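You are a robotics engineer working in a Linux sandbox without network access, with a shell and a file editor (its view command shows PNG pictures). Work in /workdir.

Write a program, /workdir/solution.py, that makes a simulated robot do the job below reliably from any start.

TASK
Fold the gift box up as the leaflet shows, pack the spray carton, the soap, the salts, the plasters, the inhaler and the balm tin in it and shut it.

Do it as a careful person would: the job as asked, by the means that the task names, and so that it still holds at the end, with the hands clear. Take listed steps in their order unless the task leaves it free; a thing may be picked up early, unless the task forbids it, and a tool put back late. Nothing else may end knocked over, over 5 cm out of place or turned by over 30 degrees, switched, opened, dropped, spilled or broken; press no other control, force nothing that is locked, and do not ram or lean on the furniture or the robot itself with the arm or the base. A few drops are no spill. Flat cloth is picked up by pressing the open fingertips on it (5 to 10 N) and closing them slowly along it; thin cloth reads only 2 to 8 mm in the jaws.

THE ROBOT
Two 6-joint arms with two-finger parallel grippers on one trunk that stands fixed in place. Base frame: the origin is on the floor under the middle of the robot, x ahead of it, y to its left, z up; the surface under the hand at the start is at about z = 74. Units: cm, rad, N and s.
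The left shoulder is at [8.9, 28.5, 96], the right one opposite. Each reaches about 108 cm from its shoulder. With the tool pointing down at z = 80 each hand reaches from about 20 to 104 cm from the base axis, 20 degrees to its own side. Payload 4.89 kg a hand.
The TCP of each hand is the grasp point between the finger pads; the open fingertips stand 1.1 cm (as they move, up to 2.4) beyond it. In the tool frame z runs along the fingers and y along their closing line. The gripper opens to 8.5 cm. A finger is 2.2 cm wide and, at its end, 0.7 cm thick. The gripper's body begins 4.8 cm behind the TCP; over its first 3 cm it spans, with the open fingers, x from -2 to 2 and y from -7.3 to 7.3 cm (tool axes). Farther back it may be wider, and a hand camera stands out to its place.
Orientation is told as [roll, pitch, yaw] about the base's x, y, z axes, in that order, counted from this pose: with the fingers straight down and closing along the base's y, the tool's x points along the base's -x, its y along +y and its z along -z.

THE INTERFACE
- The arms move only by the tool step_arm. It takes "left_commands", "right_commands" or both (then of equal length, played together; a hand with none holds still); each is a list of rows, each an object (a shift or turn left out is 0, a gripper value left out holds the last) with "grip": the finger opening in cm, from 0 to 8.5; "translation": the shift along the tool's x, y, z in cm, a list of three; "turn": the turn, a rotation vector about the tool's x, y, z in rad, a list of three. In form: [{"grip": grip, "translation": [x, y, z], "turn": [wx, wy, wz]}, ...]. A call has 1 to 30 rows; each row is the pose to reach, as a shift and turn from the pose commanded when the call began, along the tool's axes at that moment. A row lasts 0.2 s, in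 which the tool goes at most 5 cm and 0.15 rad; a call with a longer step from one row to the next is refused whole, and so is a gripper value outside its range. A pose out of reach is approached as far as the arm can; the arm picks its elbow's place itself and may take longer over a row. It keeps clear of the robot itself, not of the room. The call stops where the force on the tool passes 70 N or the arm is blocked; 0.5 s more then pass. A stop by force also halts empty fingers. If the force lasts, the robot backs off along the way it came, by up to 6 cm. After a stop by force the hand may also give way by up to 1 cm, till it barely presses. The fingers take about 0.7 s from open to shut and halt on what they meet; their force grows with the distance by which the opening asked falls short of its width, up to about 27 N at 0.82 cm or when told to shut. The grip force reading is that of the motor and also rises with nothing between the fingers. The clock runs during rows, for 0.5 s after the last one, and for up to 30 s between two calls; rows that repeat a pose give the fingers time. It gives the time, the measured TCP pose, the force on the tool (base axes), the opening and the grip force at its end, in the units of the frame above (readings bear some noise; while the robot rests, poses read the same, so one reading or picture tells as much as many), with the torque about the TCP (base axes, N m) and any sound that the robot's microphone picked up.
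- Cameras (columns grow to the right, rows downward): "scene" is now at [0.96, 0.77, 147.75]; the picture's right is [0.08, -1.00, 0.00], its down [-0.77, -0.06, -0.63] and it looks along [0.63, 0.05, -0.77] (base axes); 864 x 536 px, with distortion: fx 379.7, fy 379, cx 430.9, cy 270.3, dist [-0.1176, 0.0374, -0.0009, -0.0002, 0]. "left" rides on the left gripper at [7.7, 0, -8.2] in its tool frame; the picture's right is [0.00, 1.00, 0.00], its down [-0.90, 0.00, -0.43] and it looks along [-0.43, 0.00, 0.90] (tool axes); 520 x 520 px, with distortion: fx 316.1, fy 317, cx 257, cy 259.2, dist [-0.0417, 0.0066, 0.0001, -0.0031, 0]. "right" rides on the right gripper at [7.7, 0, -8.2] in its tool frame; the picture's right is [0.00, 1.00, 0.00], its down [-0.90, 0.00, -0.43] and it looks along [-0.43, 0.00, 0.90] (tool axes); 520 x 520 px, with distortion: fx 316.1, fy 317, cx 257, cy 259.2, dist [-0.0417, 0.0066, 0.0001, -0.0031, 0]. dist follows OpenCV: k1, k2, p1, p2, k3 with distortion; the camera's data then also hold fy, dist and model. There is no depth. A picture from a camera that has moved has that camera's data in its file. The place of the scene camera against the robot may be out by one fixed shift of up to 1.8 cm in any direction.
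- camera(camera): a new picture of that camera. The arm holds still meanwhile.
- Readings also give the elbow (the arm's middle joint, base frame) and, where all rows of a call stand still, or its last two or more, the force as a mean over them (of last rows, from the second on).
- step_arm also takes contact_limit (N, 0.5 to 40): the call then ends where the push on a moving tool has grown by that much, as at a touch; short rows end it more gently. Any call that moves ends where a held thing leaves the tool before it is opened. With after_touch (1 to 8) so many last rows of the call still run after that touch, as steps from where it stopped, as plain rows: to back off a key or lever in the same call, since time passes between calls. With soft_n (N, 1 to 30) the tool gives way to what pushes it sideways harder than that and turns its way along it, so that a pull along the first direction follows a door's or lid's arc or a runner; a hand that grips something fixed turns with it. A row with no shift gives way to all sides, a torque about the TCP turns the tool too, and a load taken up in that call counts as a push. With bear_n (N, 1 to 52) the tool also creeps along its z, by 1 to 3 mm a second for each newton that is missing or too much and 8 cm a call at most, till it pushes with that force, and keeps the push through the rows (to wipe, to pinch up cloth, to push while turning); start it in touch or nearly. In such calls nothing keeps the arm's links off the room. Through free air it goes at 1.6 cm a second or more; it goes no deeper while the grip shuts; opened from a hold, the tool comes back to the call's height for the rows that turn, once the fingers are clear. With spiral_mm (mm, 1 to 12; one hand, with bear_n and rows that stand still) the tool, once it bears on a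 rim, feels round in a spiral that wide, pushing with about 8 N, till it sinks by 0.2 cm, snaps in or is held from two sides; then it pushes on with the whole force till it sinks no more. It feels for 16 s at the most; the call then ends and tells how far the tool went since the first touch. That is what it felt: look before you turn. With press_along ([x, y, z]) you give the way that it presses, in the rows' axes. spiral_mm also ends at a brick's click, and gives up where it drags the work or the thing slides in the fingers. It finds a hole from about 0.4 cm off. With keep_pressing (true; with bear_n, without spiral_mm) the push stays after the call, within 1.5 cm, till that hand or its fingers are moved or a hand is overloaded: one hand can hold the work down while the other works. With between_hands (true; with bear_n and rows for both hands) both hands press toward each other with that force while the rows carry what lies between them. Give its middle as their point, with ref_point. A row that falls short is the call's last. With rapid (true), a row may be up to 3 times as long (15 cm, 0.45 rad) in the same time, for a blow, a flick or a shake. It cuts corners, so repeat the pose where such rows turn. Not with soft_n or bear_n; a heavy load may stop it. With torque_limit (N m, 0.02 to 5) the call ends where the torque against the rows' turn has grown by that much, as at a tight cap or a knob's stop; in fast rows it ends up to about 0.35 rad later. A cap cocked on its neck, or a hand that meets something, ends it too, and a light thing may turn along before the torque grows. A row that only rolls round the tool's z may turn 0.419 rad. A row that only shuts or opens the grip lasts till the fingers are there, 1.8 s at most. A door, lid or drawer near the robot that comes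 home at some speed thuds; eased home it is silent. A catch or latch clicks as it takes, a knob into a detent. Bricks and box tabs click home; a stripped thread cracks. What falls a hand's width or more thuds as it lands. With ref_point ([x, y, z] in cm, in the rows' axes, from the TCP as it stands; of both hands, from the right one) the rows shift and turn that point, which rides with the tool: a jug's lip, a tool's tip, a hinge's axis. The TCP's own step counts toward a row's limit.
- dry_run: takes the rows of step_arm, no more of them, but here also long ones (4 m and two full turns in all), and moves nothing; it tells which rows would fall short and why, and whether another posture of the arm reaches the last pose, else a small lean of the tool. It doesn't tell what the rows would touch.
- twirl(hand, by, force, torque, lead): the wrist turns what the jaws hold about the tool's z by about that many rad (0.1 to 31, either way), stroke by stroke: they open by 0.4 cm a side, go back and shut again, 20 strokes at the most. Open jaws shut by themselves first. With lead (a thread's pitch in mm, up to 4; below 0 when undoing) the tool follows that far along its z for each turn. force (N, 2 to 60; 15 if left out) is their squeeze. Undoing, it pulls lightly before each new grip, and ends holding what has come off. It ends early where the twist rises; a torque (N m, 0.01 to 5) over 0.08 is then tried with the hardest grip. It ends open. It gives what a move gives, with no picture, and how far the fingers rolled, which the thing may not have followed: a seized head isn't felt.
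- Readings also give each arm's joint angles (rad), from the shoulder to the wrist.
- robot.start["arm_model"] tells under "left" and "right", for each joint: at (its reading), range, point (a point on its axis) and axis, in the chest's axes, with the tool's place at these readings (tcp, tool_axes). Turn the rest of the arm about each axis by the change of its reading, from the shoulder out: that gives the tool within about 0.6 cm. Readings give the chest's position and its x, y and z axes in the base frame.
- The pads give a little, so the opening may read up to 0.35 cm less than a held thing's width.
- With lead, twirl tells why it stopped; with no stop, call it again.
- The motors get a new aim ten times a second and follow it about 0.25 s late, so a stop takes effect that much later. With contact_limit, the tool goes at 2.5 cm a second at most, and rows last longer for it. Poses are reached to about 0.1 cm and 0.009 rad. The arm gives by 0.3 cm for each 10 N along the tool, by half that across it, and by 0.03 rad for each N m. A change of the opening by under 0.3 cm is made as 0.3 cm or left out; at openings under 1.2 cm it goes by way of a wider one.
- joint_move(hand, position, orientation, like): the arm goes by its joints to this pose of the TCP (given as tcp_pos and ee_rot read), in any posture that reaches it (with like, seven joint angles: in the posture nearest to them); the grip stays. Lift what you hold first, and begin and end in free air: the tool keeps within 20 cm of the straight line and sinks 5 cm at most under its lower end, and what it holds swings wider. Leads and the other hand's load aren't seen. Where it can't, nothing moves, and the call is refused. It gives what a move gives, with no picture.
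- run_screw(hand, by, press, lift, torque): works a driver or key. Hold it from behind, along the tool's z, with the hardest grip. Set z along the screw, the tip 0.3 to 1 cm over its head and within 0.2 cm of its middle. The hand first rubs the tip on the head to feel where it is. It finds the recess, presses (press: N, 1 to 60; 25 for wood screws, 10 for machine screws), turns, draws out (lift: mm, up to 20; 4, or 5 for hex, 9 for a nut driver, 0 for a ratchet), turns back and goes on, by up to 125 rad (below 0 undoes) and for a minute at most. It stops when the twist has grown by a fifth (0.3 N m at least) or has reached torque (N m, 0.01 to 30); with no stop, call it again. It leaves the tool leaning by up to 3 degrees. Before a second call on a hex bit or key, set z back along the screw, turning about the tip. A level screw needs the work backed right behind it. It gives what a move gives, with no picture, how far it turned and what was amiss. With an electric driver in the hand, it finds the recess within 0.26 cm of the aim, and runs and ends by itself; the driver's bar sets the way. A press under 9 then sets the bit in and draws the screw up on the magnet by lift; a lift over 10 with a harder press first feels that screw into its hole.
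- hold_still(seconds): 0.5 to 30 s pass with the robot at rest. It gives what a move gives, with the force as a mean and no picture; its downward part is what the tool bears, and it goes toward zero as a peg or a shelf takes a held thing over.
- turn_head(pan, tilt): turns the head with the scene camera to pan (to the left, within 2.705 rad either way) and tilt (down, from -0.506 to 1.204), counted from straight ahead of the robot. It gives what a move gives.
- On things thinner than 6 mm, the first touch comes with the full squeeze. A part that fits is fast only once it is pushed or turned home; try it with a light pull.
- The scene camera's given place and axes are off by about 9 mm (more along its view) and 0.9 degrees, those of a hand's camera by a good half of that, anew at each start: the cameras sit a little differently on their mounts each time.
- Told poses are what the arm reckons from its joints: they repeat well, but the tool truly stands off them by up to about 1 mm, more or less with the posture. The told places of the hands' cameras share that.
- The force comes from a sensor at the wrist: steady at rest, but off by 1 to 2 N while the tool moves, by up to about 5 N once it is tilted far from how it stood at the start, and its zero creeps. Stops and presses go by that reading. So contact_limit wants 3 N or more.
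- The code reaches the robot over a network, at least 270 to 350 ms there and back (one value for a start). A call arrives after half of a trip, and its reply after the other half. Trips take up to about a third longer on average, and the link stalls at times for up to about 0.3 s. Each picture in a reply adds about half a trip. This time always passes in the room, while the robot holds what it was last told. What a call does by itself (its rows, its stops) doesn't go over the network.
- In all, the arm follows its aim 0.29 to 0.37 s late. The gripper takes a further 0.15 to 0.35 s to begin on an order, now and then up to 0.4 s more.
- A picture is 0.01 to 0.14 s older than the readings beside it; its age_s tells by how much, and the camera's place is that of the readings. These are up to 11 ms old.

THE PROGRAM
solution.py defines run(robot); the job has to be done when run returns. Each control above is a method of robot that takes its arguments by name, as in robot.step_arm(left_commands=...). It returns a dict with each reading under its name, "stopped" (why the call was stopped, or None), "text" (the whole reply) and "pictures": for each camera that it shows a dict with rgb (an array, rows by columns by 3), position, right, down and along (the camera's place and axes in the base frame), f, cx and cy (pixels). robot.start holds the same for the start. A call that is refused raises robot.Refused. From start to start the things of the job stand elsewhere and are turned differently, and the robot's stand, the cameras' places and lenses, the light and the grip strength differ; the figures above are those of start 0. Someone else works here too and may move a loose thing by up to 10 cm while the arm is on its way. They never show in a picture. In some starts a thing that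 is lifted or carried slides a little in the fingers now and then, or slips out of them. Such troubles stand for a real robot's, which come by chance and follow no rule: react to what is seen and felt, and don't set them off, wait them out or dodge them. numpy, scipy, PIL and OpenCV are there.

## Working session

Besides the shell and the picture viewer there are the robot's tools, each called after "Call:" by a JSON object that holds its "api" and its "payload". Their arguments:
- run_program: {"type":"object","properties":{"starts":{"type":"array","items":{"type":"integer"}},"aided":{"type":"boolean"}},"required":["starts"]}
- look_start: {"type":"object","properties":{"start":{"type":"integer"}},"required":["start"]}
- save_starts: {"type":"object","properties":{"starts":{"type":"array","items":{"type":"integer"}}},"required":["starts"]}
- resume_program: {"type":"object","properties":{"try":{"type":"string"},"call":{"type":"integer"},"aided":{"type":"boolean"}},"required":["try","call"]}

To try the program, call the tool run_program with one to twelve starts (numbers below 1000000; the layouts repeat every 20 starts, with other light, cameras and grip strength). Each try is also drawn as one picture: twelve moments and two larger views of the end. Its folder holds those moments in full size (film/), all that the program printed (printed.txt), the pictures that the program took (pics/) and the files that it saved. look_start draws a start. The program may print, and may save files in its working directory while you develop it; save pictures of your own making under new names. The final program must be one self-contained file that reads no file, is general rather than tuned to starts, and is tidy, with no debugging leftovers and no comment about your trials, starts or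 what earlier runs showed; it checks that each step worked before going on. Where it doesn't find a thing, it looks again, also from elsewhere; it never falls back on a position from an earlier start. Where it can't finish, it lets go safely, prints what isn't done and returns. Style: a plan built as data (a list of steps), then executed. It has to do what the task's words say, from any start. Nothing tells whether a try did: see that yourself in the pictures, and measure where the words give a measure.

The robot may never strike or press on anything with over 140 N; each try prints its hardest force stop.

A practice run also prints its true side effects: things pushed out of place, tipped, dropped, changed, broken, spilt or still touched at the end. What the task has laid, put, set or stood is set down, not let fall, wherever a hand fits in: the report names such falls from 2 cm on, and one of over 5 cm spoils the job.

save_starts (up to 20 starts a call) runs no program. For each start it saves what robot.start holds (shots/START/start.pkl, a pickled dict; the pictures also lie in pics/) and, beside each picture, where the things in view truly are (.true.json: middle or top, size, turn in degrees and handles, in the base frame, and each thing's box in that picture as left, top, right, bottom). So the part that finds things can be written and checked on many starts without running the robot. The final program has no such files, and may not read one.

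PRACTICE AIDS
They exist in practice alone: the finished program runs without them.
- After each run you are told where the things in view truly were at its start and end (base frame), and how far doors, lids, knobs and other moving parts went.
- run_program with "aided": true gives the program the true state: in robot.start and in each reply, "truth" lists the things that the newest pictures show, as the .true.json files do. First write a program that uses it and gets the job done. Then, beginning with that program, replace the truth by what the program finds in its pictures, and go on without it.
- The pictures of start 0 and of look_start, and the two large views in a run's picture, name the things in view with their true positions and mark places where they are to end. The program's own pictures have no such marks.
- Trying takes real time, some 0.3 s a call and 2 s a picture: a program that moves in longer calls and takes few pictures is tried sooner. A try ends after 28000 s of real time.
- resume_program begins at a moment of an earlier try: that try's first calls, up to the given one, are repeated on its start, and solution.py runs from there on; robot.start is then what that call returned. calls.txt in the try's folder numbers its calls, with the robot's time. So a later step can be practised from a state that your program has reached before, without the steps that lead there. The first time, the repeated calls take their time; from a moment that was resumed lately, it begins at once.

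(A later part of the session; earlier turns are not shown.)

```bash
cd /workdir/dev; cat src/a_head.py src/e_arms.py src/f_job.py
```

```text
"""Fold the gift box up from its flat blank, pack the six things in it and shut it.

Box frame: u runs along the long creases, away from the robot; v runs from the front wall
toward the lid; z is the height over the table. Lengths are in cm, angles in degrees.
"""
import math
import re
from dataclasses import dataclass, replace

import cv2
import numpy as np
from scipy.spatial.transform import Rotation

UP = np.array([0.0, 0.0, 1.0])
HANDS = ('left', 'right')
NOMINAL_TABLE = 74.0


class Trouble(Exception):
    """A step did not work."""


class Slipped(Trouble):
    """The carried thing has left the fingers."""


def vec(*values):
    return np.array(values, float)


def unit(v):
    return np.asarray(v, float) / np.linalg.norm(v)


def sin(degrees):
    return math.sin(math.radians(degrees))


def cos(degrees):
    return math.cos(math.radians(degrees))


def turn(axis, degrees):
    """Rotation matrix about a unit axis."""
    return cv2.Rodrigues(np.asarray(axis, float) * math.radians(degrees))[0]


def wrap(degrees, period=360.0):
    return (degrees + period / 2) % period - period / 2


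def frame(z, x):
    """Tool axes with the fingers along z and the camera on the side of x."""
    z = unit(z)
    x = unit(x - z * np.dot(x, z))
    return np.column_stack([x, np.cross(z, x), z])


def upright(yaw):
    """Tool axes with the fingers straight down; at yaw 0 the camera is toward the robot."""
    return frame(-UP, vec(-cos(yaw), -sin(yaw), 0))


def yaw_of(axes):
    return math.degrees(math.atan2(-axes[1, 0], -axes[0, 0]))


def shifted(pose, shift):
    return pose[0] + shift, pose[1]


def tip_reach(opening):
    """How far the fingertips stand beyond the TCP."""
    return float(np.interp(opening, [0, 2, 4, 6, 8.5], [2.4, 2.35, 2.15, 1.8, 1.1]))


def pose_at(tip, axes, opening=0.0):
    """The TCP pose that puts the point between the fingertips at tip."""
    return tip - axes[:, 2] * tip_reach(opening), axes


def robust_fit(residuals, start, prior, sigma, rounds=4):
    """Gauss-Newton with Cauchy weights and a Gaussian prior."""
    x = np.array(start, float)
    for _ in range(rounds):
        r = residuals(x)
        jacobian = np.column_stack([(residuals(x + step) - r) * 1e3 for step in np.diag(sigma) * 1e-3])
        weighted = jacobian.T / (1 + r * r)
        x -= sigma * np.linalg.solve(weighted @ jacobian + np.eye(len(x)), weighted @ r + (x - prior) / sigma)
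    return x


# ---------------------------------------------------------------- the arms

def spaced(start, poses, step):
    """The way from start through the poses, cut into steps that fit in one row each."""
    way = []
    for (a, a_axes), (b, b_axes) in zip([start] + poses, poses):
        twist = Rotation.from_matrix(a_axes.T @ b_axes).as_rotvec()
        count = math.ceil(max(np.linalg.norm(b - a) / step, np.linalg.norm(twist) / 0.1, 1e-6))
        way += [(a + (b - a) * share, a_axes @ Rotation.from_rotvec(twist * share).as_matrix())
                for share in np.arange(1, count + 1) / count]
    return way


class Arms:
    """Leads the hands through poses, each a place of the TCP and the tool's axes in the base frame."""

    def __init__(self, robot):
        self.robot, self.reading = robot, dict(robot.start)
        self.aim = {hand: self.pose(hand) for hand in HANDS}
        self.carrying = False
        self.clicks = 0

    def call(self, control, **arguments):
        try:
            reply = getattr(self.robot, control)(**arguments)
        except self.robot.Refused as refusal:
            raise Trouble(f'refused: {refusal}') from refusal
        self.reading.update(reply)
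        self.clicks += sum(line.count('click') for line in reply['text'].splitlines() if line.startswith('heard'))
        return reply

    def pose(self, hand):
        turned = Rotation.from_euler('xyz', self.reading[hand + '_ee_rot']).as_matrix()
        return vec(*self.reading[hand + '_tcp_pos']), turned @ upright(0)

    def force(self, hand):
        return vec(*self.reading[hand + '_force'])

    def opening(self, hand):
        return self.reading[hand + '_grip_width']

    def tip(self, hand):
        place, axes = self.pose(hand)
        return place + axes[:, 2] * tip_reach(self.opening(hand))

    def rows(self, hand, poses, grip):
        place, axes = self.aim[hand]
        return [{'translation': ((to - place) @ axes).tolist(),
                 'turn': Rotation.from_matrix(axes.T @ to_axes).as_rotvec().tolist(),
                 **({} if grip is None else {'grip': float(grip)})} for to, to_axes in poses]

    def play(self, ways, step=4.0, grip=None, touch=None):
        """Lead the hands along their ways together. With touch (N), tells whether they stopped at one."""
        options = {'contact_limit': touch} if touch else {}
        for _ in range(20):
            ways = {hand: spaced(self.aim[hand], list(way), step) for hand, way in ways.items()}
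            count = max(map(len, ways.values()))
            ways = {hand: way + way[-1:] * (count - len(way)) for hand, way in ways.items()}
            commands = {hand + '_commands': self.rows(hand, way[:30], grip) for hand, way in ways.items()}
            reply = self.call('step_arm', **commands, **options)
            stop = reply['stopped']
            for hand, way in ways.items():
                fell_short = stop or f'{hand} hand out of reach' in reply['text']
                self.aim[hand] = self.pose(hand) if fell_short else way[:30][-1]
            if not stop:
                done = 30
            elif 'held thing' in stop:
                if self.carrying:
                    raise Slipped('it has slipped out of the fingers')
                done = int(re.search(r'row (\d+)', stop).group(1)) - 1
            elif touch:
                return True
            else:
                raise Trouble(stop)
            if done >= count:
                return False
            ways = {hand: way[done:] for hand, way in ways.items()}
        raise Trouble('the hand does not get on')

    def go(self, hand, *poses, **options):
        return self.play({hand: poses}, **options)

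    def shift(self, hand, *shifts, **options):
        return self.go(hand, *[shifted(self.aim[hand], shift) for shift in shifts], **options)

    def grip(self, hand, opening):
        self.call('step_arm', **{hand + '_commands': [{'grip': float(opening)}]})
        return self.opening(hand)

    def wait(self, seconds):
        self.call('hold_still', seconds=seconds)

    def settle(self, hand):
        """In free air, take the measured pose as the one that later moves count from."""
        self.wait(0.5)
        self.aim[hand] = self.pose(hand)

    def press(self, hand, force):
        """Press down, and keep pressing until the hand is next moved."""
        down = (-UP @ self.aim[hand][1]).tolist()
        self.call('step_arm', **{hand + '_commands': [{}] * 5}, bear_n=force, keep_pressing=True, press_along=down)
        self.aim[hand] = self.pose(hand)
        return self.force(hand)[2]


# ---------------------------------------------------------------- looking and getting about

HEADROOM = 2.5


class Job:
    """The arms, and all that is known about the table, the box and the things."""

    def __init__(self, robot):
        self.arms = Arms(robot)
        self.cameras = {'scene': Camera(1.5, 1.2), 'left': Camera(0.6, 0.6), 'right': Camera(0.6, 0.6)}
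        self.box = self.site = self.load = None
        self.things = {}
        self.seen, self.packed = set(), set()
        self.holds = {}
        self.unsure = ()

    @property
    def lid_hand(self):
        return 'left' if self.box.lid_side > 0 else 'right'

    @property
    def front_hand(self):
        return other_hand(self.lid_hand)

    def relief(self, without=None, box=None):
        return Relief(self.site, [thing for name, thing in self.things.items() if name != without], box or self.box)

    def look(self, camera):
        view = View(self.arms.call('camera', camera=camera)['pictures'][camera], self.cameras[camera])
        if camera in HANDS and camera not in self.holds:
            self.arms.aim[camera] = self.arms.pose(camera)
        if self.site:
            self.site.add(view)
        return view

    def route(self, hand, goal, opening, relief, load=()):
        """A way to the goal that keeps the hand, and the load's points (tool axes), over the relief."""
        start = self.arms.aim[hand]
        wide_turn = abs(yaw_of(goal[1]) - yaw_of(start[1])) > 150
        halfway = [((start[0] + goal[0]) / 2, upright(0))] if wide_turn else []
        way = [start] + spaced(start, halfway + [goal], 3.0)
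        rises = []
        for place, axes in way:
            points = np.vstack([hand_points((place, axes), opening, 1.8), np.reshape(load, (-1, 3)) @ axes.T + place])
            rises.append(max(0.0, relief.rise(points) + HEADROOM))
        apart = np.maximum(abs(np.subtract.outer(range(len(way)), range(len(way)))) - 1, 0)
        rises = np.max(np.array(rises) - 2.5 * apart, 1)
        return [shifted(pose, UP * rise) for pose, rise in zip(way, rises)]

    def travel(self, hand, goal, opening=0.0, within=1.0):
        """Take an empty hand over everything in the way, and down to the goal."""
        self.let_up(hand)
        way = self.route(hand, goal, max(opening, self.arms.opening(hand)), self.relief())
        self.arms.go(hand, *way, goal, goal, grip=opening)
        if np.linalg.norm(self.arms.pose(hand)[0] - goal[0]) > within:
            self.arms.settle(hand)
            raise Trouble(f'the {hand} hand does not reach its goal')

    def hover(self, hand, pose, opening=0.0):
        """Take an empty hand about to a pose, or as far above it as it needs to be clear."""
        rise = max(0.0, self.relief().rise(hand_points(pose, opening, 1.8)) + HEADROOM)
        self.travel(hand, shifted(pose, UP * rise), opening, within=10)

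    def rise(self, hand, height=12.0):
        self.arms.shift(hand, UP * max(0.0, self.box.table + height - self.arms.tip(hand)[2]))

    def let_up(self, hand):
        if self.holds.pop(hand, None) is not None:
            self.rise(hand)
            self.arms.settle(hand)

    def park(self, hand):
        """Out of the other hand's way."""
        side = 1 if hand == 'left' else -1
        goal = pose_at(vec(self.box.x - 6, self.box.y + side * 34, self.box.table + 22), upright(0))
        if np.linalg.norm(self.arms.aim[hand][0] - goal[0]) > 8:
            self.hover(hand, goal)

    def follow_box(self, view):
        """Update the box from a view; tells whether the view bears it out."""
        box = locate_box(self.box, view, self.unsure)
        self.box = box or self.box
        return box is not None

    def refind_box(self):
        """Search the head's picture for a box that has been moved farther than a hand's view can follow."""
        view = self.look('scene')
        guesses = [replace(self.box, yaw=self.box.yaw + yaw) for yaw in range(-40, 41, 4)]
        box, edges = track_box(search_box(guesses, view, 14), view, (2.0, 1.2, 0.8, 0.5))
        moved = math.hypot(box.x - self.box.x, box.y - self.box.y) > 2 or abs(box.yaw - self.box.yaw) > 4
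        if moved and edges.agrees() and edges.score() > Edges(self.box, view, 0.5).score() + 10:
            self.box = box

    def inspect(self, hand, tip, x=(-1, 0, 0)):
        """Look at the box with the fingertips at tip, or else from close by, and update it."""
        for offset in ((0, 0, 0), (2, 2, 4), (3, -3, 8)):
            self.hover(hand, self.box.tool(np.add(tip, offset), x=x))
            view = self.look(hand)
            if self.follow_box(view):
                return view
            self.refind_box()
        raise Trouble('the box is not where or as it should be')

    def expect(self, angles):
        """These creases are about to be folded; until they are measured, they may stand anyhow."""
        self.box, self.unsure = self.box.folded(angles), tuple(angles)

    def measure(self, hand, tip, x=(-1, 0, 0)):
        """Look how far the creases are folded."""
        self.inspect(hand, tip, x)
        self.unsure = ()
        return self.box.angles

    def is_holding(self, hand, tip):
        return hand in self.holds and np.linalg.norm(self.holds[hand] - self.box.point(tip)) < 1.5

    def hold(self, hand, tip, force, x=(-1, 0, 0)):
        """Press the box to the table with the fingertips at tip, leaning away from the other hand."""
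        if self.is_holding(hand, tip):
            return
        self.park(other_hand(hand))
        self.inspect(hand, (2, min(tip[1], 9), 16))
        lean = -1 if hand == self.lid_hand else 1
        goal = self.box.tool(tip, (0, lean * sin(30), -cos(30)), x)
        self.travel(hand, shifted(goal, UP * 0.9))
        self.holds[hand] = self.box.point(tip)
        if self.arms.press(hand, force) < force / 2 or abs(self.arms.pose(hand)[0][2] - goal[0][2]) > 0.9:
            raise Trouble('the holding hand does not bear on the box')

    def note_things(self, view, least=0.8):
        """Update the loose things that a hand's view shows well; gives their names."""
        seen = set()
        for name in KINDS.keys() - self.packed:
            for thing in spot_thing(view, name, self.box.table, sizes=resting_sizes(name))[:1]:
                if thing.score > least:
                    self.things[name] = thing
                    self.site.explain(thing)
                    seen.add(name)
        self.seen |= seen
        return seen


def other_hand(hand):
    return HANDS[1 - HANDS.index(hand)]


def find_blank(job):
    """The blank's rough place from the head's camera, which turns to look for it if need be."""
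    guesses = [Box(60, 0, yaw, side, NOMINAL_TABLE, {}) for yaw in range(-60, 61, 4) for side in (1, -1)]
    for pan in (None, 0.0, 0.35, -0.35):
        if pan is not None:
            job.arms.call('turn_head', pan=pan, tilt=0.9)
        view = job.look('scene')
        box, edges = track_box(search_box(guesses, view, 28), view, (2.5, 1.5, 0.8, 0.4), cameras=[view.camera])
        if edges.found > 80 and edges.support() > 0.8:
            return box, edges
    raise Trouble('the blank is not to be seen')


def view_blank(job):
    """Both hands look at the flat blank from several sides; gives the edges matched in each view."""
    arms, matches = job.arms, []
    spots = {job.front_hand: -7, job.lid_hand: 21}
    for u, height, yaw in ((0, 29, 0), (1, 13, 70), (-3, 13, -60), (3, 20, 0)):
        goals = {hand: pose_at(job.box.point((u, v, height)), upright(job.box.yaw + yaw)) for hand, v in spots.items()}
        arms.play({hand: [goal] * 3 for hand, goal in goals.items()}, grip=0)
        for hand in HANDS:
            view = job.look(hand)
            box, edges = track_box(search_box([job.box], view, 6), view, (1.8, 1.0, 0.5, 0.25), cameras=[view.camera])
            matches.append(edges)
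            if edges.found > 40 and edges.support() > 0.8:
                job.box = box
    return matches


def survey(job):
    """Find the blank, learn from it how the cameras really sit, and map the table round it."""
    arms, job.site = job.arms, None
    job.box, overview = find_blank(job)
    matches = view_blank(job)
    views = [edges.view for edges in matches]
    hand = job.front_hand
    arms.go(hand, job.box.tool((0, -3, 3.5)))
    if not arms.go(hand, job.box.tool((0, -3, -3)), step=0.25, touch=4):
        raise Trouble('the fingers do not find the table')
    job.box = replace(job.box, table=arms.tip(hand)[2] - CARD)
    job.rise(hand, 20)
    cameras = [job.cameras[hand] for hand in HANDS]
    for reach in (0.3, 0.2, 0.2):
        job.box = fit_box(job.box, matches, {}, cameras=cameras)
        matches = [Edges(job.box, view, reach) for view in views]
    if min(edges.support() for edges in matches) < 0.55:
        raise Trouble('the views of the blank do not agree')
    head, placed = job.cameras['scene'], job.box.placements()
    head.mount = robust_fit(lambda mount: overview.errors(placed, mount), head.mount, np.zeros(6), head.slack, 12)
    if Edges(job.box, overview.view, 0.4).support() < 0.75 or max(abs(head.mount / head.slack)) > 4:
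        raise Trouble('the blank has moved meanwhile')
    job.site = Site(job.box, overview.view)
    for view in views + [overview.view]:
        job.site.add(view)
    for view in (overview.view, job.look('scene')):
        for name in KINDS:
            for thing in spot_thing(view, name, job.box.table)[:1]:
                if thing.score > max(0.6, job.things[name].score if name in job.things else 0):
                    job.things[name] = thing
    for view in views:
        job.note_things(view)
```

```bash
cd /workdir/dev; cat src/h_fold.py
```

```text
# ---------------------------------------------------------------- folding

FINGER, PAD = 1.1, 0.65
ON_BASE_FRONT, ON_BASE_BACK, ON_LID, ON_RIM = (0, -3.5, 0.4), (0, 3.5, 0.4), (0, 16.5, 0.4), (0, -7.1, 5.15)
TO_FRONT = (0, -1, 0)
ROLLED = {'front wall': 90, 'wall top': 82, 'inner wall': 97, 'near side': 89, 'far side': 89,
          'near front ear': 90, 'far front ear': 90}
OPEN_BOX = {**ROLLED, 'near back ear': 88, 'far back ear': 88, 'near wing': 93, 'far wing': 93, 'flap': 52, 'back wall': 38}


@dataclass(frozen=True)
class Edge:
    """A free edge of the blank, and the point of the crease about which it is bent up."""
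    name: str
    hinge: tuple
    depth: float
    preload: float

    @property
    def outward(self):
        return PANELS[self.name].outward

    @property
    def x(self):
        return self.outward if self.outward[1] else vec(-1, 0, 0)

    def tip(self, reach, z):
        """Where the fingertips are when their side is reach out from the crease."""
        return vec(*self.hinge, z) + self.outward * (reach + FINGER)

    def pose(self, box, reach, z):
        return box.tool(self.tip(reach, z), x=self.x)

    def on_corner(self, box, reach, z, roll=0.0, swivel=6.0):
        """The pose for one corner of the fingertips. Roll lowers the other corner; a negative swivel lets it lead."""
        side = vec(-1, 0, 0) if self.outward[1] else vec(0, 1, 0)
        side, up = side * cos(roll) - UP * sin(roll), UP * cos(roll) + side * sin(roll)
        side, out = side * cos(swivel) + self.outward * sin(swivel), self.outward * cos(swivel) - side * sin(swivel)
        corner = vec(*self.hinge, z) + self.outward * (reach + max(0.0, -2 * PAD * sin(swivel)))
        return box.tool(corner + FINGER * out + PAD * side, -up, out * (self.x @ self.outward))

    def room(self, box, margin):
        """The points that the hand needs free to lift this edge."""
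        return hand_points(self.pose(box, self.depth + 0.6, 0.05), 0, margin)


EDGES = {edge.name: edge for edge in (
    Edge('near side', (-9.65, 0), 4.78, 14), Edge('far side', (9.65, 0), 4.78, 14),
    Edge('near wing', (-9.2, 19), 3.94, 18), Edge('far wing', (9.2, 19), 3.94, 18),
    Edge('inner wall', (0, -12.3), 4.85, 15), Edge('flap', (0, 25.25), 3.95, 17))}


def roomy_place(job):
    """The nearest place for the blank at which the leaflet and bottles leave the fingers room at its edges."""
    fixtures, options = Relief(job.site), []
    shifts = [vec(-back, side, 0) for back in np.arange(0, 6.1, 0.5) for side in np.arange(-3, 3.1, 1.5)]
    for margin in (1.0, 0.6, 0.2):
        points = np.vstack([edge.room(job.box, margin) for edge in EDGES.values()])
        options = [shift for shift in shifts if fixtures.rise(points + shift) < 0]
        if options:
            return min(options, key=np.linalg.norm)
    raise Trouble('there is no room round the blank')


def make_room(job):
    """Move things away from the blank's edges and from under the lid; slide the blank clear of what has to stay."""
    arms, shift = job.arms, roomy_place(job)
    slide = np.linalg.norm(shift) > 0
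    shift = shift + unit(shift) * 0.3 if slide else shift
    needed = [edge.room(job.box, 1.2) + shift for edge in EDGES.values()]
    needed += [job.box.surface() + shift * share for share in (0.5, 1, 1 + 1 / np.linalg.norm(shift))] if slide else []
    clear_away(job, np.vstack(needed))
    opened = replace(job.box, x=job.box.x + shift[0], y=job.box.y + shift[1], angles=OPEN_BOX)
    for name in list(job.things):
        if room_round(job, name, box=opened) < min(0.8, room_round(job, name)):
            move_aside(job, name)
    if slide:
        spots = {job.front_hand: -7, job.lid_hand: 21}
        job.park(job.lid_hand)
        for hand, v in spots.items():
            job.inspect(hand, (2, v, 14))
        down = {hand: job.box.tool((0, v, CARD - 0.3)) for hand, v in spots.items()}
        arms.play({hand: [shifted(pose, UP * 1.5)] for hand, pose in down.items()})
        arms.play({hand: [pose, pose, shifted(pose, shift), shifted(pose, shift)] for hand, pose in down.items()}, 0.4)
        arms.play({hand: [shifted(pose, shift + UP * 12)] for hand, pose in down.items()})
        job.box = replace(opened, angles={})
        for hand, v in spots.items():
            job.inspect(hand, (2, v, 14))
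        if np.linalg.norm(roomy_place(job)) > 0.6:
            raise Trouble('the blank has not slid far enough')


def get_ready(job, hand, holding, tip, x=(-1, 0, 0), edge=None):
    """One hand holds the box down; the other, which is to work, looks at it from above tip."""
    for _ in range(3):
        job.hold(other_hand(hand), holding, 42)
        view = job.inspect(hand, (tip[0], tip[1], 12), x)
        if edge:
            job.note_things(view)
            clear_away(job, edge.room(job.box, 0.5))
        if job.is_holding(other_hand(hand), holding) and job.arms.tip(hand)[2] > job.box.table + 11:
            return
    raise Trouble('the box does not stay in place')


def touch_edge(job, hand, edge):
    """Feel the card's top, then its edge from the side; gives how far out and how high the corner touches."""
    arms, box, depth = job.arms, job.box, edge.depth
    arms.go(hand, edge.on_corner(box, depth - 0.8, 9), edge.on_corner(box, depth - 0.8, 1.8))
    arms.go(hand, edge.on_corner(box, depth - 0.8, -0.3), step=0.2, touch=5)
    level = np.clip(box.local(arms.tip(hand))[2] - CARD + 0.03, -0.05, 0.3)
    arms.go(hand, edge.on_corner(box, depth - 0.8, 1.5), edge.on_corner(box, depth + 0.6, 1.5))
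    way = [edge.on_corner(box, depth + out, level + z) for out, z in ((0.6, 0.3), (0.45, 0), (-0.7, 0))]
    touched = arms.go(hand, *way, step=0.1, touch=4)
    reach = (box.local(arms.tip(hand)) - (*edge.hinge, 0)) @ edge.outward - FINGER - PAD * sin(6)
    if not touched or reach > depth + 0.4:
        raise Trouble(f'the finger does not find the edge of the {edge.name}')
    return reach, level


def lift_edge(job, hand, edge, top):
    """Start a crease: one corner of the fingertips grips the edge by pushing it toward the crease, and rises.

    Once the edge is off the table, the other corner steps in below it, where it cannot slide off.
    """
    arms, box, depth = job.arms, job.box, edge.depth
    touched, level = touch_edge(job, hand, edge)
    unloaded, outward = arms.force(hand), box.way(*edge.outward)
    reach, angle, lifted = touched - edge.preload * 0.04, 36 / depth, 0.0

    def on_arc(a, roll=13, swivel=-4):
        return edge.on_corner(box, reach * cos(a) + 0.1 * sin(a), level + reach * sin(a), roll, swivel)

    arms.go(hand, edge.on_corner(box, touched - 0.25, level), on_arc(1.5, 0, 6),
            *[on_arc(1.5 + (angle - 1.5) * share, 13 * share, 6) for share in np.linspace(0.1, 1, 10)],
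            *[on_arc(angle, 13, swivel) for swivel in (4, 2, 0, -2, -4)], step=0.12)
    while True:
        push = (arms.force(hand) - unloaded) @ (outward * cos(angle) + UP * sin(angle))
        before, lifted = lifted, math.degrees(math.asin(np.clip(box.local(arms.tip(hand))[2] / depth, 0, 1)))
        if push < 2 or lifted > top - 2 or angle > 65 or 25 < lifted < before + 1.5:
            break
        reach -= np.clip((edge.preload - push) * 0.04, -0.3, 0.3)
        rise = min(top - lifted, 13)
        arms.go(hand, *map(on_arc, np.linspace(angle, angle + rise, 5)[1:]))
        angle += rise
    arms.go(hand, shifted(arms.aim[hand], outward * 1.5), edge.pose(box, depth + 0.6, reach * sin(angle) + 0.3))
    if push < 2 and lifted < 38:
        raise Trouble(f'the finger has slipped off the {edge.name}')


def bend(job, name, holding, overbend, dwell, least):
    """Bend a flat panel well past its place, so that it springs back to least degrees or more."""
    arms, hand, edge = job.arms, job.lid_hand, EDGES[name]
    depth, lever = edge.depth, edge.depth * 0.75
    get_ready(job, hand, holding, edge.tip(depth, 0), edge.x, edge)
    box = job.box
    job.expect({name: overbend * 0.56})
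    if box.angles.get(name, 0) < 14:
        lift_edge(job, hand, edge, 43)
    else:
        arms.go(hand, edge.pose(box, depth + 0.6, 9))

    def on_face(a):
        return edge.pose(box, lever * cos(a) + 0.15 * sin(a), 0.15 + lever * sin(a) - 0.15 * cos(a))

    on_edge = [edge.pose(box, depth * cos(a) + 0.15 * sin(a) - 0.2, max(0.25, depth * sin(a) - depth + lever))
               for a in range(15, 91, 10)]
    arms.go(hand, edge.pose(box, depth + 0.6, 0.25))
    arms.go(hand, *on_edge, *map(on_face, np.linspace(95, overbend, 6)), step=1.2)
    arms.wait(dwell)
    arms.go(hand, *map(on_face, np.linspace(overbend, overbend * 0.5 - 3, 6)[1:]))
    job.rise(hand)
    job.box = job.box.folded({ear: -9 for ear, panel in PANELS.items() if panel.parent == name})
    if job.measure(hand, edge.tip(0, 12), edge.x)[name] < least:
        raise Trouble(f'the {name} has sprung back too far')


def swing_ear(job, name):
    """Swing an ear of a standing side inward, well past its place.

    Halfway the finger slides toward the crease. That draws the side outward, which lifts the ear over the slot.
    """
    arms = job.arms
    su, sv = (1 if 'far' in name else -1), (1 if 'back' in name else -1)
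    hand, holding = (job.lid_hand, ON_BASE_FRONT) if sv > 0 else (job.front_hand, ON_BASE_BACK)

    def tip(a):
        along, behind = vec(-su * sin(a), sv * cos(a), 0), vec(su * cos(a), sv * sin(a), 0)
        lever, gap = np.interp(a, (50, 105, 151), (4.5, 2.8, 3.9)), 0.15 + FINGER * abs(cos(a)) + 1.2 * abs(sin(a))
        return vec(su * 9.8, sv * 6.84, 1.6) + along * lever + behind * gap

    get_ready(job, hand, holding, tip(-35))
    box = job.box
    job.expect({name: 87})
    arms.go(hand, box.tool(tip(-35) + UP * 7), box.tool(tip(-35)))
    if arms.go(hand, *[box.tool(tip(a)) for a in np.linspace(-35, 151, 18)[1:]], touch=12):
        raise Trouble(f'the {name} catches on something')
    arms.wait(12)
    arms.go(hand, *[box.tool(tip(a)) for a in (136, 121, 106, 85, 75)], box.tool(tip(75) + UP * 10))
    if job.measure(hand, (su * 7.5 + 4, sv * 11, 12))[name] < 65:
        raise Trouble(f'the {name} has sprung back too far')


def square_side(job, name):
    """Push a side upright again, so that its ear fits behind the front wall."""
    arms, hand, su = job.arms, job.front_hand, (1 if 'far' in name else -1)
    get_ready(job, hand, ON_BASE_BACK, (su * 13, -4))
    way = [job.box.tool((su * u, -4, z)) for u, z in ((13, 8.5), (13, 3.6), (10.7, 3.6), (10.7, 3.6), (12.5, 3.6))]
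    job.expect({name: 86})
    arms.go(hand, *way, step=1.5)
    job.rise(hand)
    if job.measure(hand, (su * 11, -4, 12))[name] < 80:
        raise Trouble(f'the {name} leans outward')


def raise_front(job):
    """Start the inner wall's creases, then raise the front wall with it."""
    arms, hand, edge = job.arms, job.front_hand, EDGES['inner wall']
    get_ready(job, hand, ON_BASE_BACK, edge.tip(edge.depth, 0), edge.x, edge)
    box = job.box

    def at(out, z):
        return box.tool((0, -7.15 - out - FINGER, z), x=TO_FRONT)

    def on_edge(a):
        radius = np.interp(a, (7, 25), (9.7, 9.4))
        return at(radius * cos(a), radius * sin(a) - 0.95)

    job.expect({'front wall': 51})
    if box.angles.get('front wall', 0) < 10:
        lift_edge(job, hand, edge, 47)
    arms.go(hand, at(10.6, 3), at(10.6, 0.2))
    for first, last in ((7, 30), (30, 50), (50, 75), (75, 103)):
        arms.go(hand, *map(on_edge, np.linspace(first, last, 6)))
    arms.wait(8)
    arms.go(hand, *map(on_edge, (90, 80, 70, 60, 50)), at(8, 8), at(9, 13))
    job.box = job.box.folded({'wall top': 5, 'inner wall': 13})
    if job.measure(hand, (2, -9, 15))['front wall'] < 35:
        raise Trouble('the front wall has not stayed up')


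def roll_inner_wall(job):
    """With one finger outside the front wall and one inside, roll the inner wall over and squeeze it home."""
    arms, hand = job.arms, job.front_hand
    get_ready(job, hand, ON_BASE_BACK, (2, -9))
    box = job.box

    def at(inward, z, opening):
        """The inner finger's pad is inward of the front wall's crease."""
        return box.tool((0, -7.15 + inward - opening / 2, z), opening=opening)

    def on_inner_wall(a):
        along, behind = vec(sin(a), cos(a)), vec(-cos(a), sin(a))
        finger = np.array([(-0.35, 0), (0.35, 0), (0.95, 0.55)])
        contact = vec(-0.35, 4.98) + 4.1 * along + 0.15 * behind
        return at(*(contact - behind * min(finger @ behind)), 4.5)

    arms.go(hand, at(-9, 12, 4.5), at(-9, 7, 4.5), grip=4.5)
    arms.go(hand, *[at(-10 * cos(a) - 0.15 * sin(a) - 1.3, 10 * sin(a) - 1.2, 4.5) for a in range(54, 91, 9)])
    arms.go(hand, *map(on_inner_wall, np.linspace(0, 100, 13)[1:]))
    arms.go(hand, at(3.4, 4.3, 4.5))
    arms.grip(hand, 3.0)
    arms.go(hand, at(2.8, 4.3, 3), at(2.8, 1.7, 3), step=0.4)
    arms.clicks = 0
    for z in (1.7, 1.2, 0.7):
        arms.go(hand, at(2.3, z, 3), step=0.2)
        arms.grip(hand, 1.9)
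        arms.grip(hand, 0)
        for _ in range(4):
            arms.wait(1.5)
            if arms.opening(hand) > 1.35:
                arms.shift(hand, UP * 0.2)
        locked = arms.opening(hand) <= 1.35
        arms.grip(hand, 3.0)
        if locked:
            break
    job.rise(hand)
    job.box = box.folded(ROLLED)
    if not locked:
        raise Trouble('the inner wall does not close against the front wall')


def click_tabs(job):
    """Press the wall's top until the two tabs are heard to click into the base."""
    arms, hand = job.arms, job.front_hand
    get_ready(job, hand, ON_BASE_BACK, (2, -9))
    for u in (0, 5, -5):
        arms.go(hand, job.box.tool((u, -6.8, 8)), job.box.tool((u, -6.8, 5.8)))
        arms.go(hand, job.box.tool((u, -6.8, 4.6)), step=0.3)
        arms.wait(1)
        job.rise(hand)
        if arms.clicks >= 2:
            return
    raise Trouble('the tabs have not clicked')


def raise_lid(job):
    """Take the lid by its flap and stand it up, which folds the back wall."""
    arms, hand = job.arms, job.lid_hand
    job.hold(job.front_hand, ON_RIM, 15, TO_FRONT)
    job.inspect(hand, (2, 27, 13))
    box, first = job.box, job.box.angles.get('back wall', 0)

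    def at(a, opening, back=0.0):
        slope = min(a + 57, 120)
        along = vec(0, cos(slope), sin(slope))
        crease = vec(-1.5, 7.15 + 18.1 * cos(a), 0.15 + 18.1 * sin(a))
        return box.tool(crease + along * (1.6 + back), -along, opening=opening)

    job.expect({'back wall': 38})
    if first < 28:
        arms.go(hand, at(first, 2.5, 9), at(first, 2.5), grip=2.5)
        arms.grip(hand, 0)
        arms.go(hand, *[at(a, 0.3) for a in np.linspace(first, 88, 19)[1:]])
        arms.wait(5)
        arms.go(hand, *[at(a, 0.3) for a in np.linspace(88, 38, 9)[1:]])
        arms.grip(hand, 3)
        arms.go(hand, at(38, 3, 7))
    job.let_up(job.front_hand)
    job.park(hand)
    if job.measure(job.front_hand, (2, 2, 24))['back wall'] < 28:
        raise Trouble('the back wall has not stayed up')


# ---------------------------------------------------------------- shutting

def on_lid(box, wall, lid):
    """The pose in which the lid hand's fingertips bear on the lid's outside, for these two creases' angles."""
    z, x = vec(0, -sin(30), -cos(30)), vec(0, cos(30), -sin(30))
    slope, lever = wall + lid, np.interp(lid, (0, 60), (12, 10))
    along, behind = vec(0, cos(slope), sin(slope)), vec(0, sin(slope), -cos(slope))
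    crease = vec(0, 7.15 + 4.8 * cos(wall), 0.15 + 4.8 * sin(wall)) + 0.15 * behind
    if slope < 60:
        return box.tool(crease + 13.3 * along + (13.3 - lever) * z + vec(0, -0.15, 0) + FINGER * x, z, x)
    return box.tool(crease + lever * along + FINGER * (x if slope < 150 else behind * abs(x @ behind)), z, x)


def at_front(box, v, z, lean=30):
    """The pose that puts the corner of the front hand's fingertips at v and z, the hand leaning outward."""
    return box.tool(vec(0, v, z) - FINGER * vec(0, cos(lean), sin(lean)), (0, sin(lean), -cos(lean)), TO_FRONT)


def shut(job):
    """One hand lowers the lid; the other keeps the box from sliding and tucks the flap in."""
    arms, front, back = job.arms, job.front_hand, job.lid_hand
    job.hold(front, ON_RIM, 15, TO_FRONT)
    box, first = job.box, min(job.box.angles['back wall'] - 4, 50)
    job.travel(back, shifted(on_lid(box, first, 0), box.way(0, 3, 0)))
    job.expect({'back wall': 74, 'lid': 58})
    arms.go(back, *[on_lid(box, wall, 0) for wall in np.linspace(first, 92, 18)])
    arms.go(back, *[on_lid(box, 90, lid) for lid in np.linspace(0, 52, 11)[1:]])
    job.holds.clear()
    arms.go(front, at_front(box, -6.4, 6.2), at_front(box, -8.6, 6.0), step=1.5)
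    arms.settle(front)
    arms.go(front, at_front(box, -8.2, 3.0), at_front(box, -7.3, 3.0), step=1.5)
    arms.go(back, *[on_lid(box, 90, lid) for lid in (56, 60, 64, 67)])
    arms.go(front, at_front(box, -9.5, 3.0), at_front(box, -10, 7.8, 5), at_front(box, -8.7, 7.8, 5))
    arms.go(front, *[at_front(box, -5.15 + 3.95 * cos(a), 9.71 + 3.95 * sin(a), np.interp(a, (215, 260), (5, 12)))
                     for a in np.linspace(210, 260, 10)])
    lids = np.linspace(67, 80, 7)[1:]
    arms.play({back: [on_lid(box, 90, lid) for lid in lids],
               front: [at_front(box, np.interp(lid, (67, 80), (-5.85, -6.1)), 5.75, 12) for lid in lids]})
    if arms.force(back)[2] > 15:
        raise Trouble('the lid does not go down')
    arms.go(front, at_front(box, -8, 6.2, 12), at_front(box, -9, 6), at_front(box, -8.2, 3.0), at_front(box, -7.4, 3.0))
    for lid in (86, 91, 95):
        arms.go(back, on_lid(box, 90, lid))
        if arms.force(back)[2] > 20:
            break
    arms.wait(2)
    job.rise(back, 14)
    arms.shift(front, box.way(0, -2, 0))
    job.rise(front)
    job.expect({'back wall': 88, 'lid': 94, 'flap': 86})
    job.park(back)
    angles = job.measure(front, (2, -10, 16))
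    if angles['back wall'] + angles['lid'] < 177:
        raise Trouble('the lid has sprung open')
    job.park(front)
```

```bash
cd /workdir/dev; cat src/g_carry.py src/k_plan.py
```

```text
# ---------------------------------------------------------------- picking and placing

ACROSS, BY_ENDS = EITHER_WAY = 0, 90


@dataclass
class Grasp:
    """How a hand takes a thing: ACROSS its width or BY_ENDS."""
    way: int
    width: float
    opening: float
    pose: tuple
    margin: float


@dataclass
class Load:
    """A thing in a hand, with its middle at depth along the fingers."""
    hand: str
    thing: Thing
    grasp: Grasp
    depth: float

    def corners(self, painted=False):
        """In the tool's axes."""
        shape = solid(self.thing.name, self.thing.size, painted) @ turn(UP, self.grasp.way).T
        return shape * (1, 1, -1) + (0, 0, self.depth)

    def underside(self, margin):
        x, y, z = self.corners().max(0)
        return Grid((-x - margin, -y - margin), (x + margin, y + margin), 0.3, z).points.reshape(-1, 3)

    def pose(self, point, yaw):
        """The tool's pose that brings the thing's underside to a point."""
        return point + UP * self.corners()[:, 2].max(), upright(yaw)

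    def offset(self, view, place, axes):
        """How far both ends of the thing seem shifted along the fingers' width, in the hand's own view."""
        eye, corners = (view.pose()[0] - place) @ axes, self.corners(painted=True)
        ends = eye[0] + (corners[:, 0] - eye[0]) * (self.depth - eye[2]) / (corners[:, 2] - eye[2])
        half = 0.3 * self.grasp.width
        strip = Grid((ends.min() - 3, -half), (ends.max() + 3, half), 0.05, self.depth).points
        colour = view.sample(KINDS[self.thing.name].colour(view), view.project(strip @ axes.T + place))
        seen = strip[colour.mean(1) > 0.3, 0, 0]
        return np.median([0, seen[0] - ends.min(), seen[-1] - ends.max()]) if len(seen) else 0.0


def places_to_look(job, name):
    """Where a thing was last seen, then what looks like it from the head, then the table round the box."""
    if name in job.things:
        yield job.things[name].middle()
    for hand in HANDS:
        job.park(hand)
    for thing in spot_thing(job.look('scene'), name, job.box.table, sizes=resting_sizes(name))[:3]:
        if thing.score > 0.4:
            yield thing.middle()
    for side in (1, -1):
        for x, y in ((-4, 10), (-12, 32), (6, 32), (22, 32)):
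            yield vec(job.box.x + x, job.box.y + side * y, job.box.table)


def find_thing(job, name):
    """See a thing from close by; gives the hand that looked at it."""
    for place in places_to_look(job, name):
        hand = 'left' if place[1] > job.box.y else 'right'
        job.park(other_hand(hand))
        for yaw, back, height in ((0, 2, 17), (35 if hand == 'right' else -35, -3, 15)):
            tip = vec(place[0] + back * cos(yaw), place[1] + back * sin(yaw), job.box.table + height)
            job.hover(hand, pose_at(tip, upright(yaw), 6.0), 6.0)
            if name in job.note_things(job.look(hand)):
                return hand
    job.things.pop(name, None)
    raise Trouble(f'the {name} is not to be seen')


def find_things(job):
    for name in KINDS:
        if name not in job.seen:
            find_thing(job, name)


def best_grasp(job, thing, ways, box=None):
    """The roomiest grasp of those that close in one of the given ways."""
    relief, options = job.relief(thing.name, box), []
    length, width, height = thing.size
    tip = vec(thing.x, thing.y, thing.floor + max(0.6, height - (1.1 if height < 3 else 0.95)))
    for way in ways:
        span = width if way == ACROSS else length
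        yaws = range(-90, 91, 15) if length == width else wrap(thing.yaw + way, 180) + vec(-180, 0, 180)
        for yaw in [yaw for yaw in yaws if abs(yaw) <= 125 and span < 7.5]:
            pose = pose_at(tip, upright(yaw), span)
            for opening in (min(span + 2.0, 8.5), span + 1.0):
                margin = relief.margin(pose, opening)
                merit = min(margin, 0.8) + 0.2 * (opening - span) - 0.001 * abs(yaw) - 0.01 * span
                options.append((merit, Grasp(way, span, opening, pose, margin)))
    return max(options, key=lambda option: option[0])[1]


def room_round(job, name, ways=EITHER_WAY, box=None):
    return best_grasp(job, job.things[name], ways, box).margin


def is_held(job, load):
    return abs(job.arms.opening(load.hand) - load.grasp.width + 0.1) < 0.45


def check_load(job, load):
    if not is_held(job, load):
        raise Slipped(f'the {load.thing.name} is not in the fingers')


def pick_up(job, hand, name, ways):
    """Take a thing that has just been found, looking once more from right above it."""
    arms = job.arms
    for _ in range(4):
        thing = job.things[name]
        grasp = best_grasp(job, thing, ways)
        job.hover(hand, shifted(grasp.pose, UP * 7), grasp.opening)
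        matches = spot_thing(job.look(hand), name, thing.floor, (thing.middle(), 12), [thing.size])
        if not matches or matches[0].score < 0.6:
            raise Trouble(f'the {name} is no longer where it was seen')
        if matches[0].score > thing.score - 0.1 or matches[0].distance(thing) > 0.8:
            job.things[name] = matches[0]
        job.site.explain(matches[0])
        if matches[0].distance(thing) < 1.2:
            break
    thing = job.things[name]
    grasp = best_grasp(job, thing, ways)
    if grasp.margin < 0:
        raise Trouble(f'there is no room for the fingers round the {name}')
    job.travel(hand, shifted(grasp.pose, UP * 3), grasp.opening)
    if arms.go(hand, grasp.pose, step=0.5, touch=6):
        raise Trouble(f'the fingers meet something above the {name}')
    arms.grip(hand, grasp.width - 0.95)
    load = Load(hand, thing, grasp, grasp.pose[0][2] - thing.middle()[2])
    if not is_held(job, load) or abs(load.offset(job.look(hand), *arms.pose(hand))) > 0.55:
        arms.grip(hand, grasp.opening)
        raise Trouble(f'the fingers have not closed on the middle of the {name}')
    job.load, arms.carrying = load, True
    arms.shift(hand, UP * 3, step=1.0)
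    check_load(job, load)
    return load


def carry(job, load, point, yaw):
    """Bring the load over a point, low but clear of everything."""
    arms, hand, name = job.arms, load.hand, load.thing.name
    way = job.route(hand, load.pose(point, yaw), load.grasp.width, job.relief(without=name), load.underside(1.8))
    try:
        arms.go(hand, *way, way[-1], way[-1], step=3.0)
    finally:
        place = arms.tip(hand)
        job.things[name] = replace(load.thing, x=place[0], y=place[1])
    check_load(job, load)


def set_down(job, load, point, yaw, spare, within):
    """Lower the load until it stands and let go, unless it meets something more than within over the point."""
    arms, hand, pose = job.arms, load.hand, load.pose(point, yaw)
    start = arms.aim[hand]
    arms.go(hand, (vec(*pose[0][:2], start[0][2]), pose[1]), step=1.0)
    touched = arms.go(hand, shifted(pose, -UP * 0.9), step=0.4, touch=4)
    check_load(job, load)
    if touched and arms.pose(hand)[0][2] > pose[0][2] + within:
        arms.go(hand, start, step=1.5)
        raise Trouble(f'the {load.thing.name} meets something on its way down')
    job.load, arms.carrying = None, False
    arms.grip(hand, min(load.grasp.width + spare, 8.5))
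    job.things[load.thing.name] = replace(load.thing, x=point[0], y=point[1], yaw=yaw + load.grasp.way, floor=point[2])
    arms.shift(hand, UP * 2.5, UP * 10, step=1.5)


def free_spot(job, thing):
    """A place on the table near a thing, with room for the fingers and well away from the box."""
    site, grid = job.site, job.site.grid
    table = grid.joined(site.wood | (grid.distance_to(site.visited) < 1.4), site.middle) & (site.behind_edge > 0)
    room = grid.distance_to(~table | (job.relief(without=thing.name).heights > site.table + 0.1))
    room = np.minimum(room, grid.distance_to(grid.paint(replace(job.box, angles={}).faces())) - 5)
    merit = np.minimum(room, thing.size[0] / 2 + 5) - 0.05 * np.linalg.norm(grid.points - thing.middle(), axis=2)
    merit[(grid.points[..., 0] > 88) | (abs(grid.points[..., 1]) > 60)] = -np.inf
    return grid.points[np.unravel_index(merit.argmax(), merit.shape)]


def lay_aside(job, load):
    """Set the load down on a free part of the table."""
    spot = free_spot(job, load.thing)
    carry(job, load, spot + UP * 3, 0)
    set_down(job, load, spot, 0, spare=2.0, within=3.0)
    job.site.explain(job.things[load.thing.name])


def move_aside(job, name, neighbours_too=True):
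    """Move a thing to where there is room, after the neighbour that leaves none for the fingers."""
    hand = find_thing(job, name)
    thing = job.things[name]
    if neighbours_too and room_round(job, name) < 0.25:
        near = [other for other in job.things.values() if other.name not in job.packed and 0 < other.distance(thing) < 10]
        if near:
            move_aside(job, min(near, key=thing.distance).name, False)
            hand = find_thing(job, name)
    lay_aside(job, pick_up(job, hand, name, EITHER_WAY))


def clear_away(job, points):
    """Move aside the things that reach to the points; tells whether there were any."""
    names = [name for name, thing in job.things.items() if name not in job.packed and thing.blocks(points)]
    for name in names:
        move_aside(job, name)
    return bool(names)


def pack(job, name, spot, lengthwise, way):
    """Put a thing at its spot in the box; lengthwise is the way of its length from the box's u."""
    hand = find_thing(job, name)
    if room_round(job, name, (way,)) < 0.25:
        move_aside(job, name)
        hand = find_thing(job, name)
    load = pick_up(job, hand, name, (way,))
    twist = job.box.lid_side * ((lengthwise + way) % 180)
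    for height in (7, 10, 13):
        carry(job, load, job.box.point((*spot, height)), job.box.yaw + twist)
        view = job.look(hand)
        if job.follow_box(view):
            break
        job.refind_box()
    else:
        raise Trouble('the box is not where it should be')
    if abs(load.offset(view, *job.arms.pose(hand))) > 1.0:
        raise Trouble(f'the {name} has slid in the fingers')
    set_down(job, load, job.box.point((*spot, CARD)), job.box.yaw + twist, spare=0.7, within=1.1)
    if not job.things[name].is_in(job.look(hand)):
        raise Trouble(f'the {name} does not lie in its place')
    job.packed.add(name)

# ---------------------------------------------------------------- the plan

@dataclass(frozen=True)
class Step:
    title: str
    action: object
    arguments: tuple = ()
    tries: int = 5


PLAN = [
    Step('find the blank', survey),
    Step('find the things', find_things),
    Step('make room round the blank', make_room),
    Step('fold the near side up', bend, ('near side', ON_BASE_FRONT, 153, 15, 75)),
    Step('fold the far side up', bend, ('far side', ON_BASE_FRONT, 153, 15, 75)),
    Step('fold the far back ear in', swing_ear, ('far back ear',)),
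    Step('fold the near back ear in', swing_ear, ('near back ear',)),
    Step('fold the near front ear in', swing_ear, ('near front ear',)),
    Step('fold the far front ear in', swing_ear, ('far front ear',)),
    Step('square the far side', square_side, ('far side',)),
    Step('square the near side', square_side, ('near side',)),
    Step('raise the front wall', raise_front),
    Step('roll the inner wall over', roll_inner_wall),
    Step('click the tabs home', click_tabs),
    Step('fold the far wing in', bend, ('far wing', ON_LID, 174, 4, 88)),
    Step('fold the near wing in', bend, ('near wing', ON_LID, 174, 4, 88)),
    Step('fold the flap in', bend, ('flap', ON_LID, 103, 0.5, 42)),
    Step('raise the back wall and the lid', raise_lid),
    Step('pack the soap', pack, ('soap', (-1.1, -0.3), 0, ACROSS)),
    Step('pack the balm tin', pack, ('balm tin', (-6.25, -0.4), 0, ACROSS)),
    Step('pack the inhaler', pack, ('inhaler', (-2.3, -4.1), 0, BY_ENDS)),
    Step('pack the plasters', pack, ('plasters', (5.15, -1.4), 0, ACROSS)),
    Step('pack the salts', pack, ('salts', (4.6, 3.2), 90, ACROSS)),
    Step('pack the spray carton', pack, ('spray carton', (-1.9, 3.8), 0, ACROSS)),
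    Step('shut the lid', shut),
]


def recover(job):
    """Set down what is carried, and lift both hands clear."""
    try:
        if job.load:
            check_load(job, job.load)
            lay_aside(job, job.load)
    except Trouble as trouble:
        print(trouble)
    job.load, job.arms.carrying = None, False
    for hand in HANDS if job.box else ():
        try:
            job.holds.pop(hand, None)
            job.rise(hand)
            job.arms.settle(hand)
        except Trouble as trouble:
            print(trouble)


def attempt(job, step):
    for _ in range(step.tries):
        try:
            step.action(job, *step.arguments)
            return True
        except Trouble as trouble:
            print(f'{step.title}: {trouble}')
            recover(job)
    return False


def run(robot):
    job = Job(robot)
    for index, step in enumerate(PLAN):
        if not attempt(job, step):
            print('Not done:', '; '.join(step.title for step in PLAN[index:]))
            return
```

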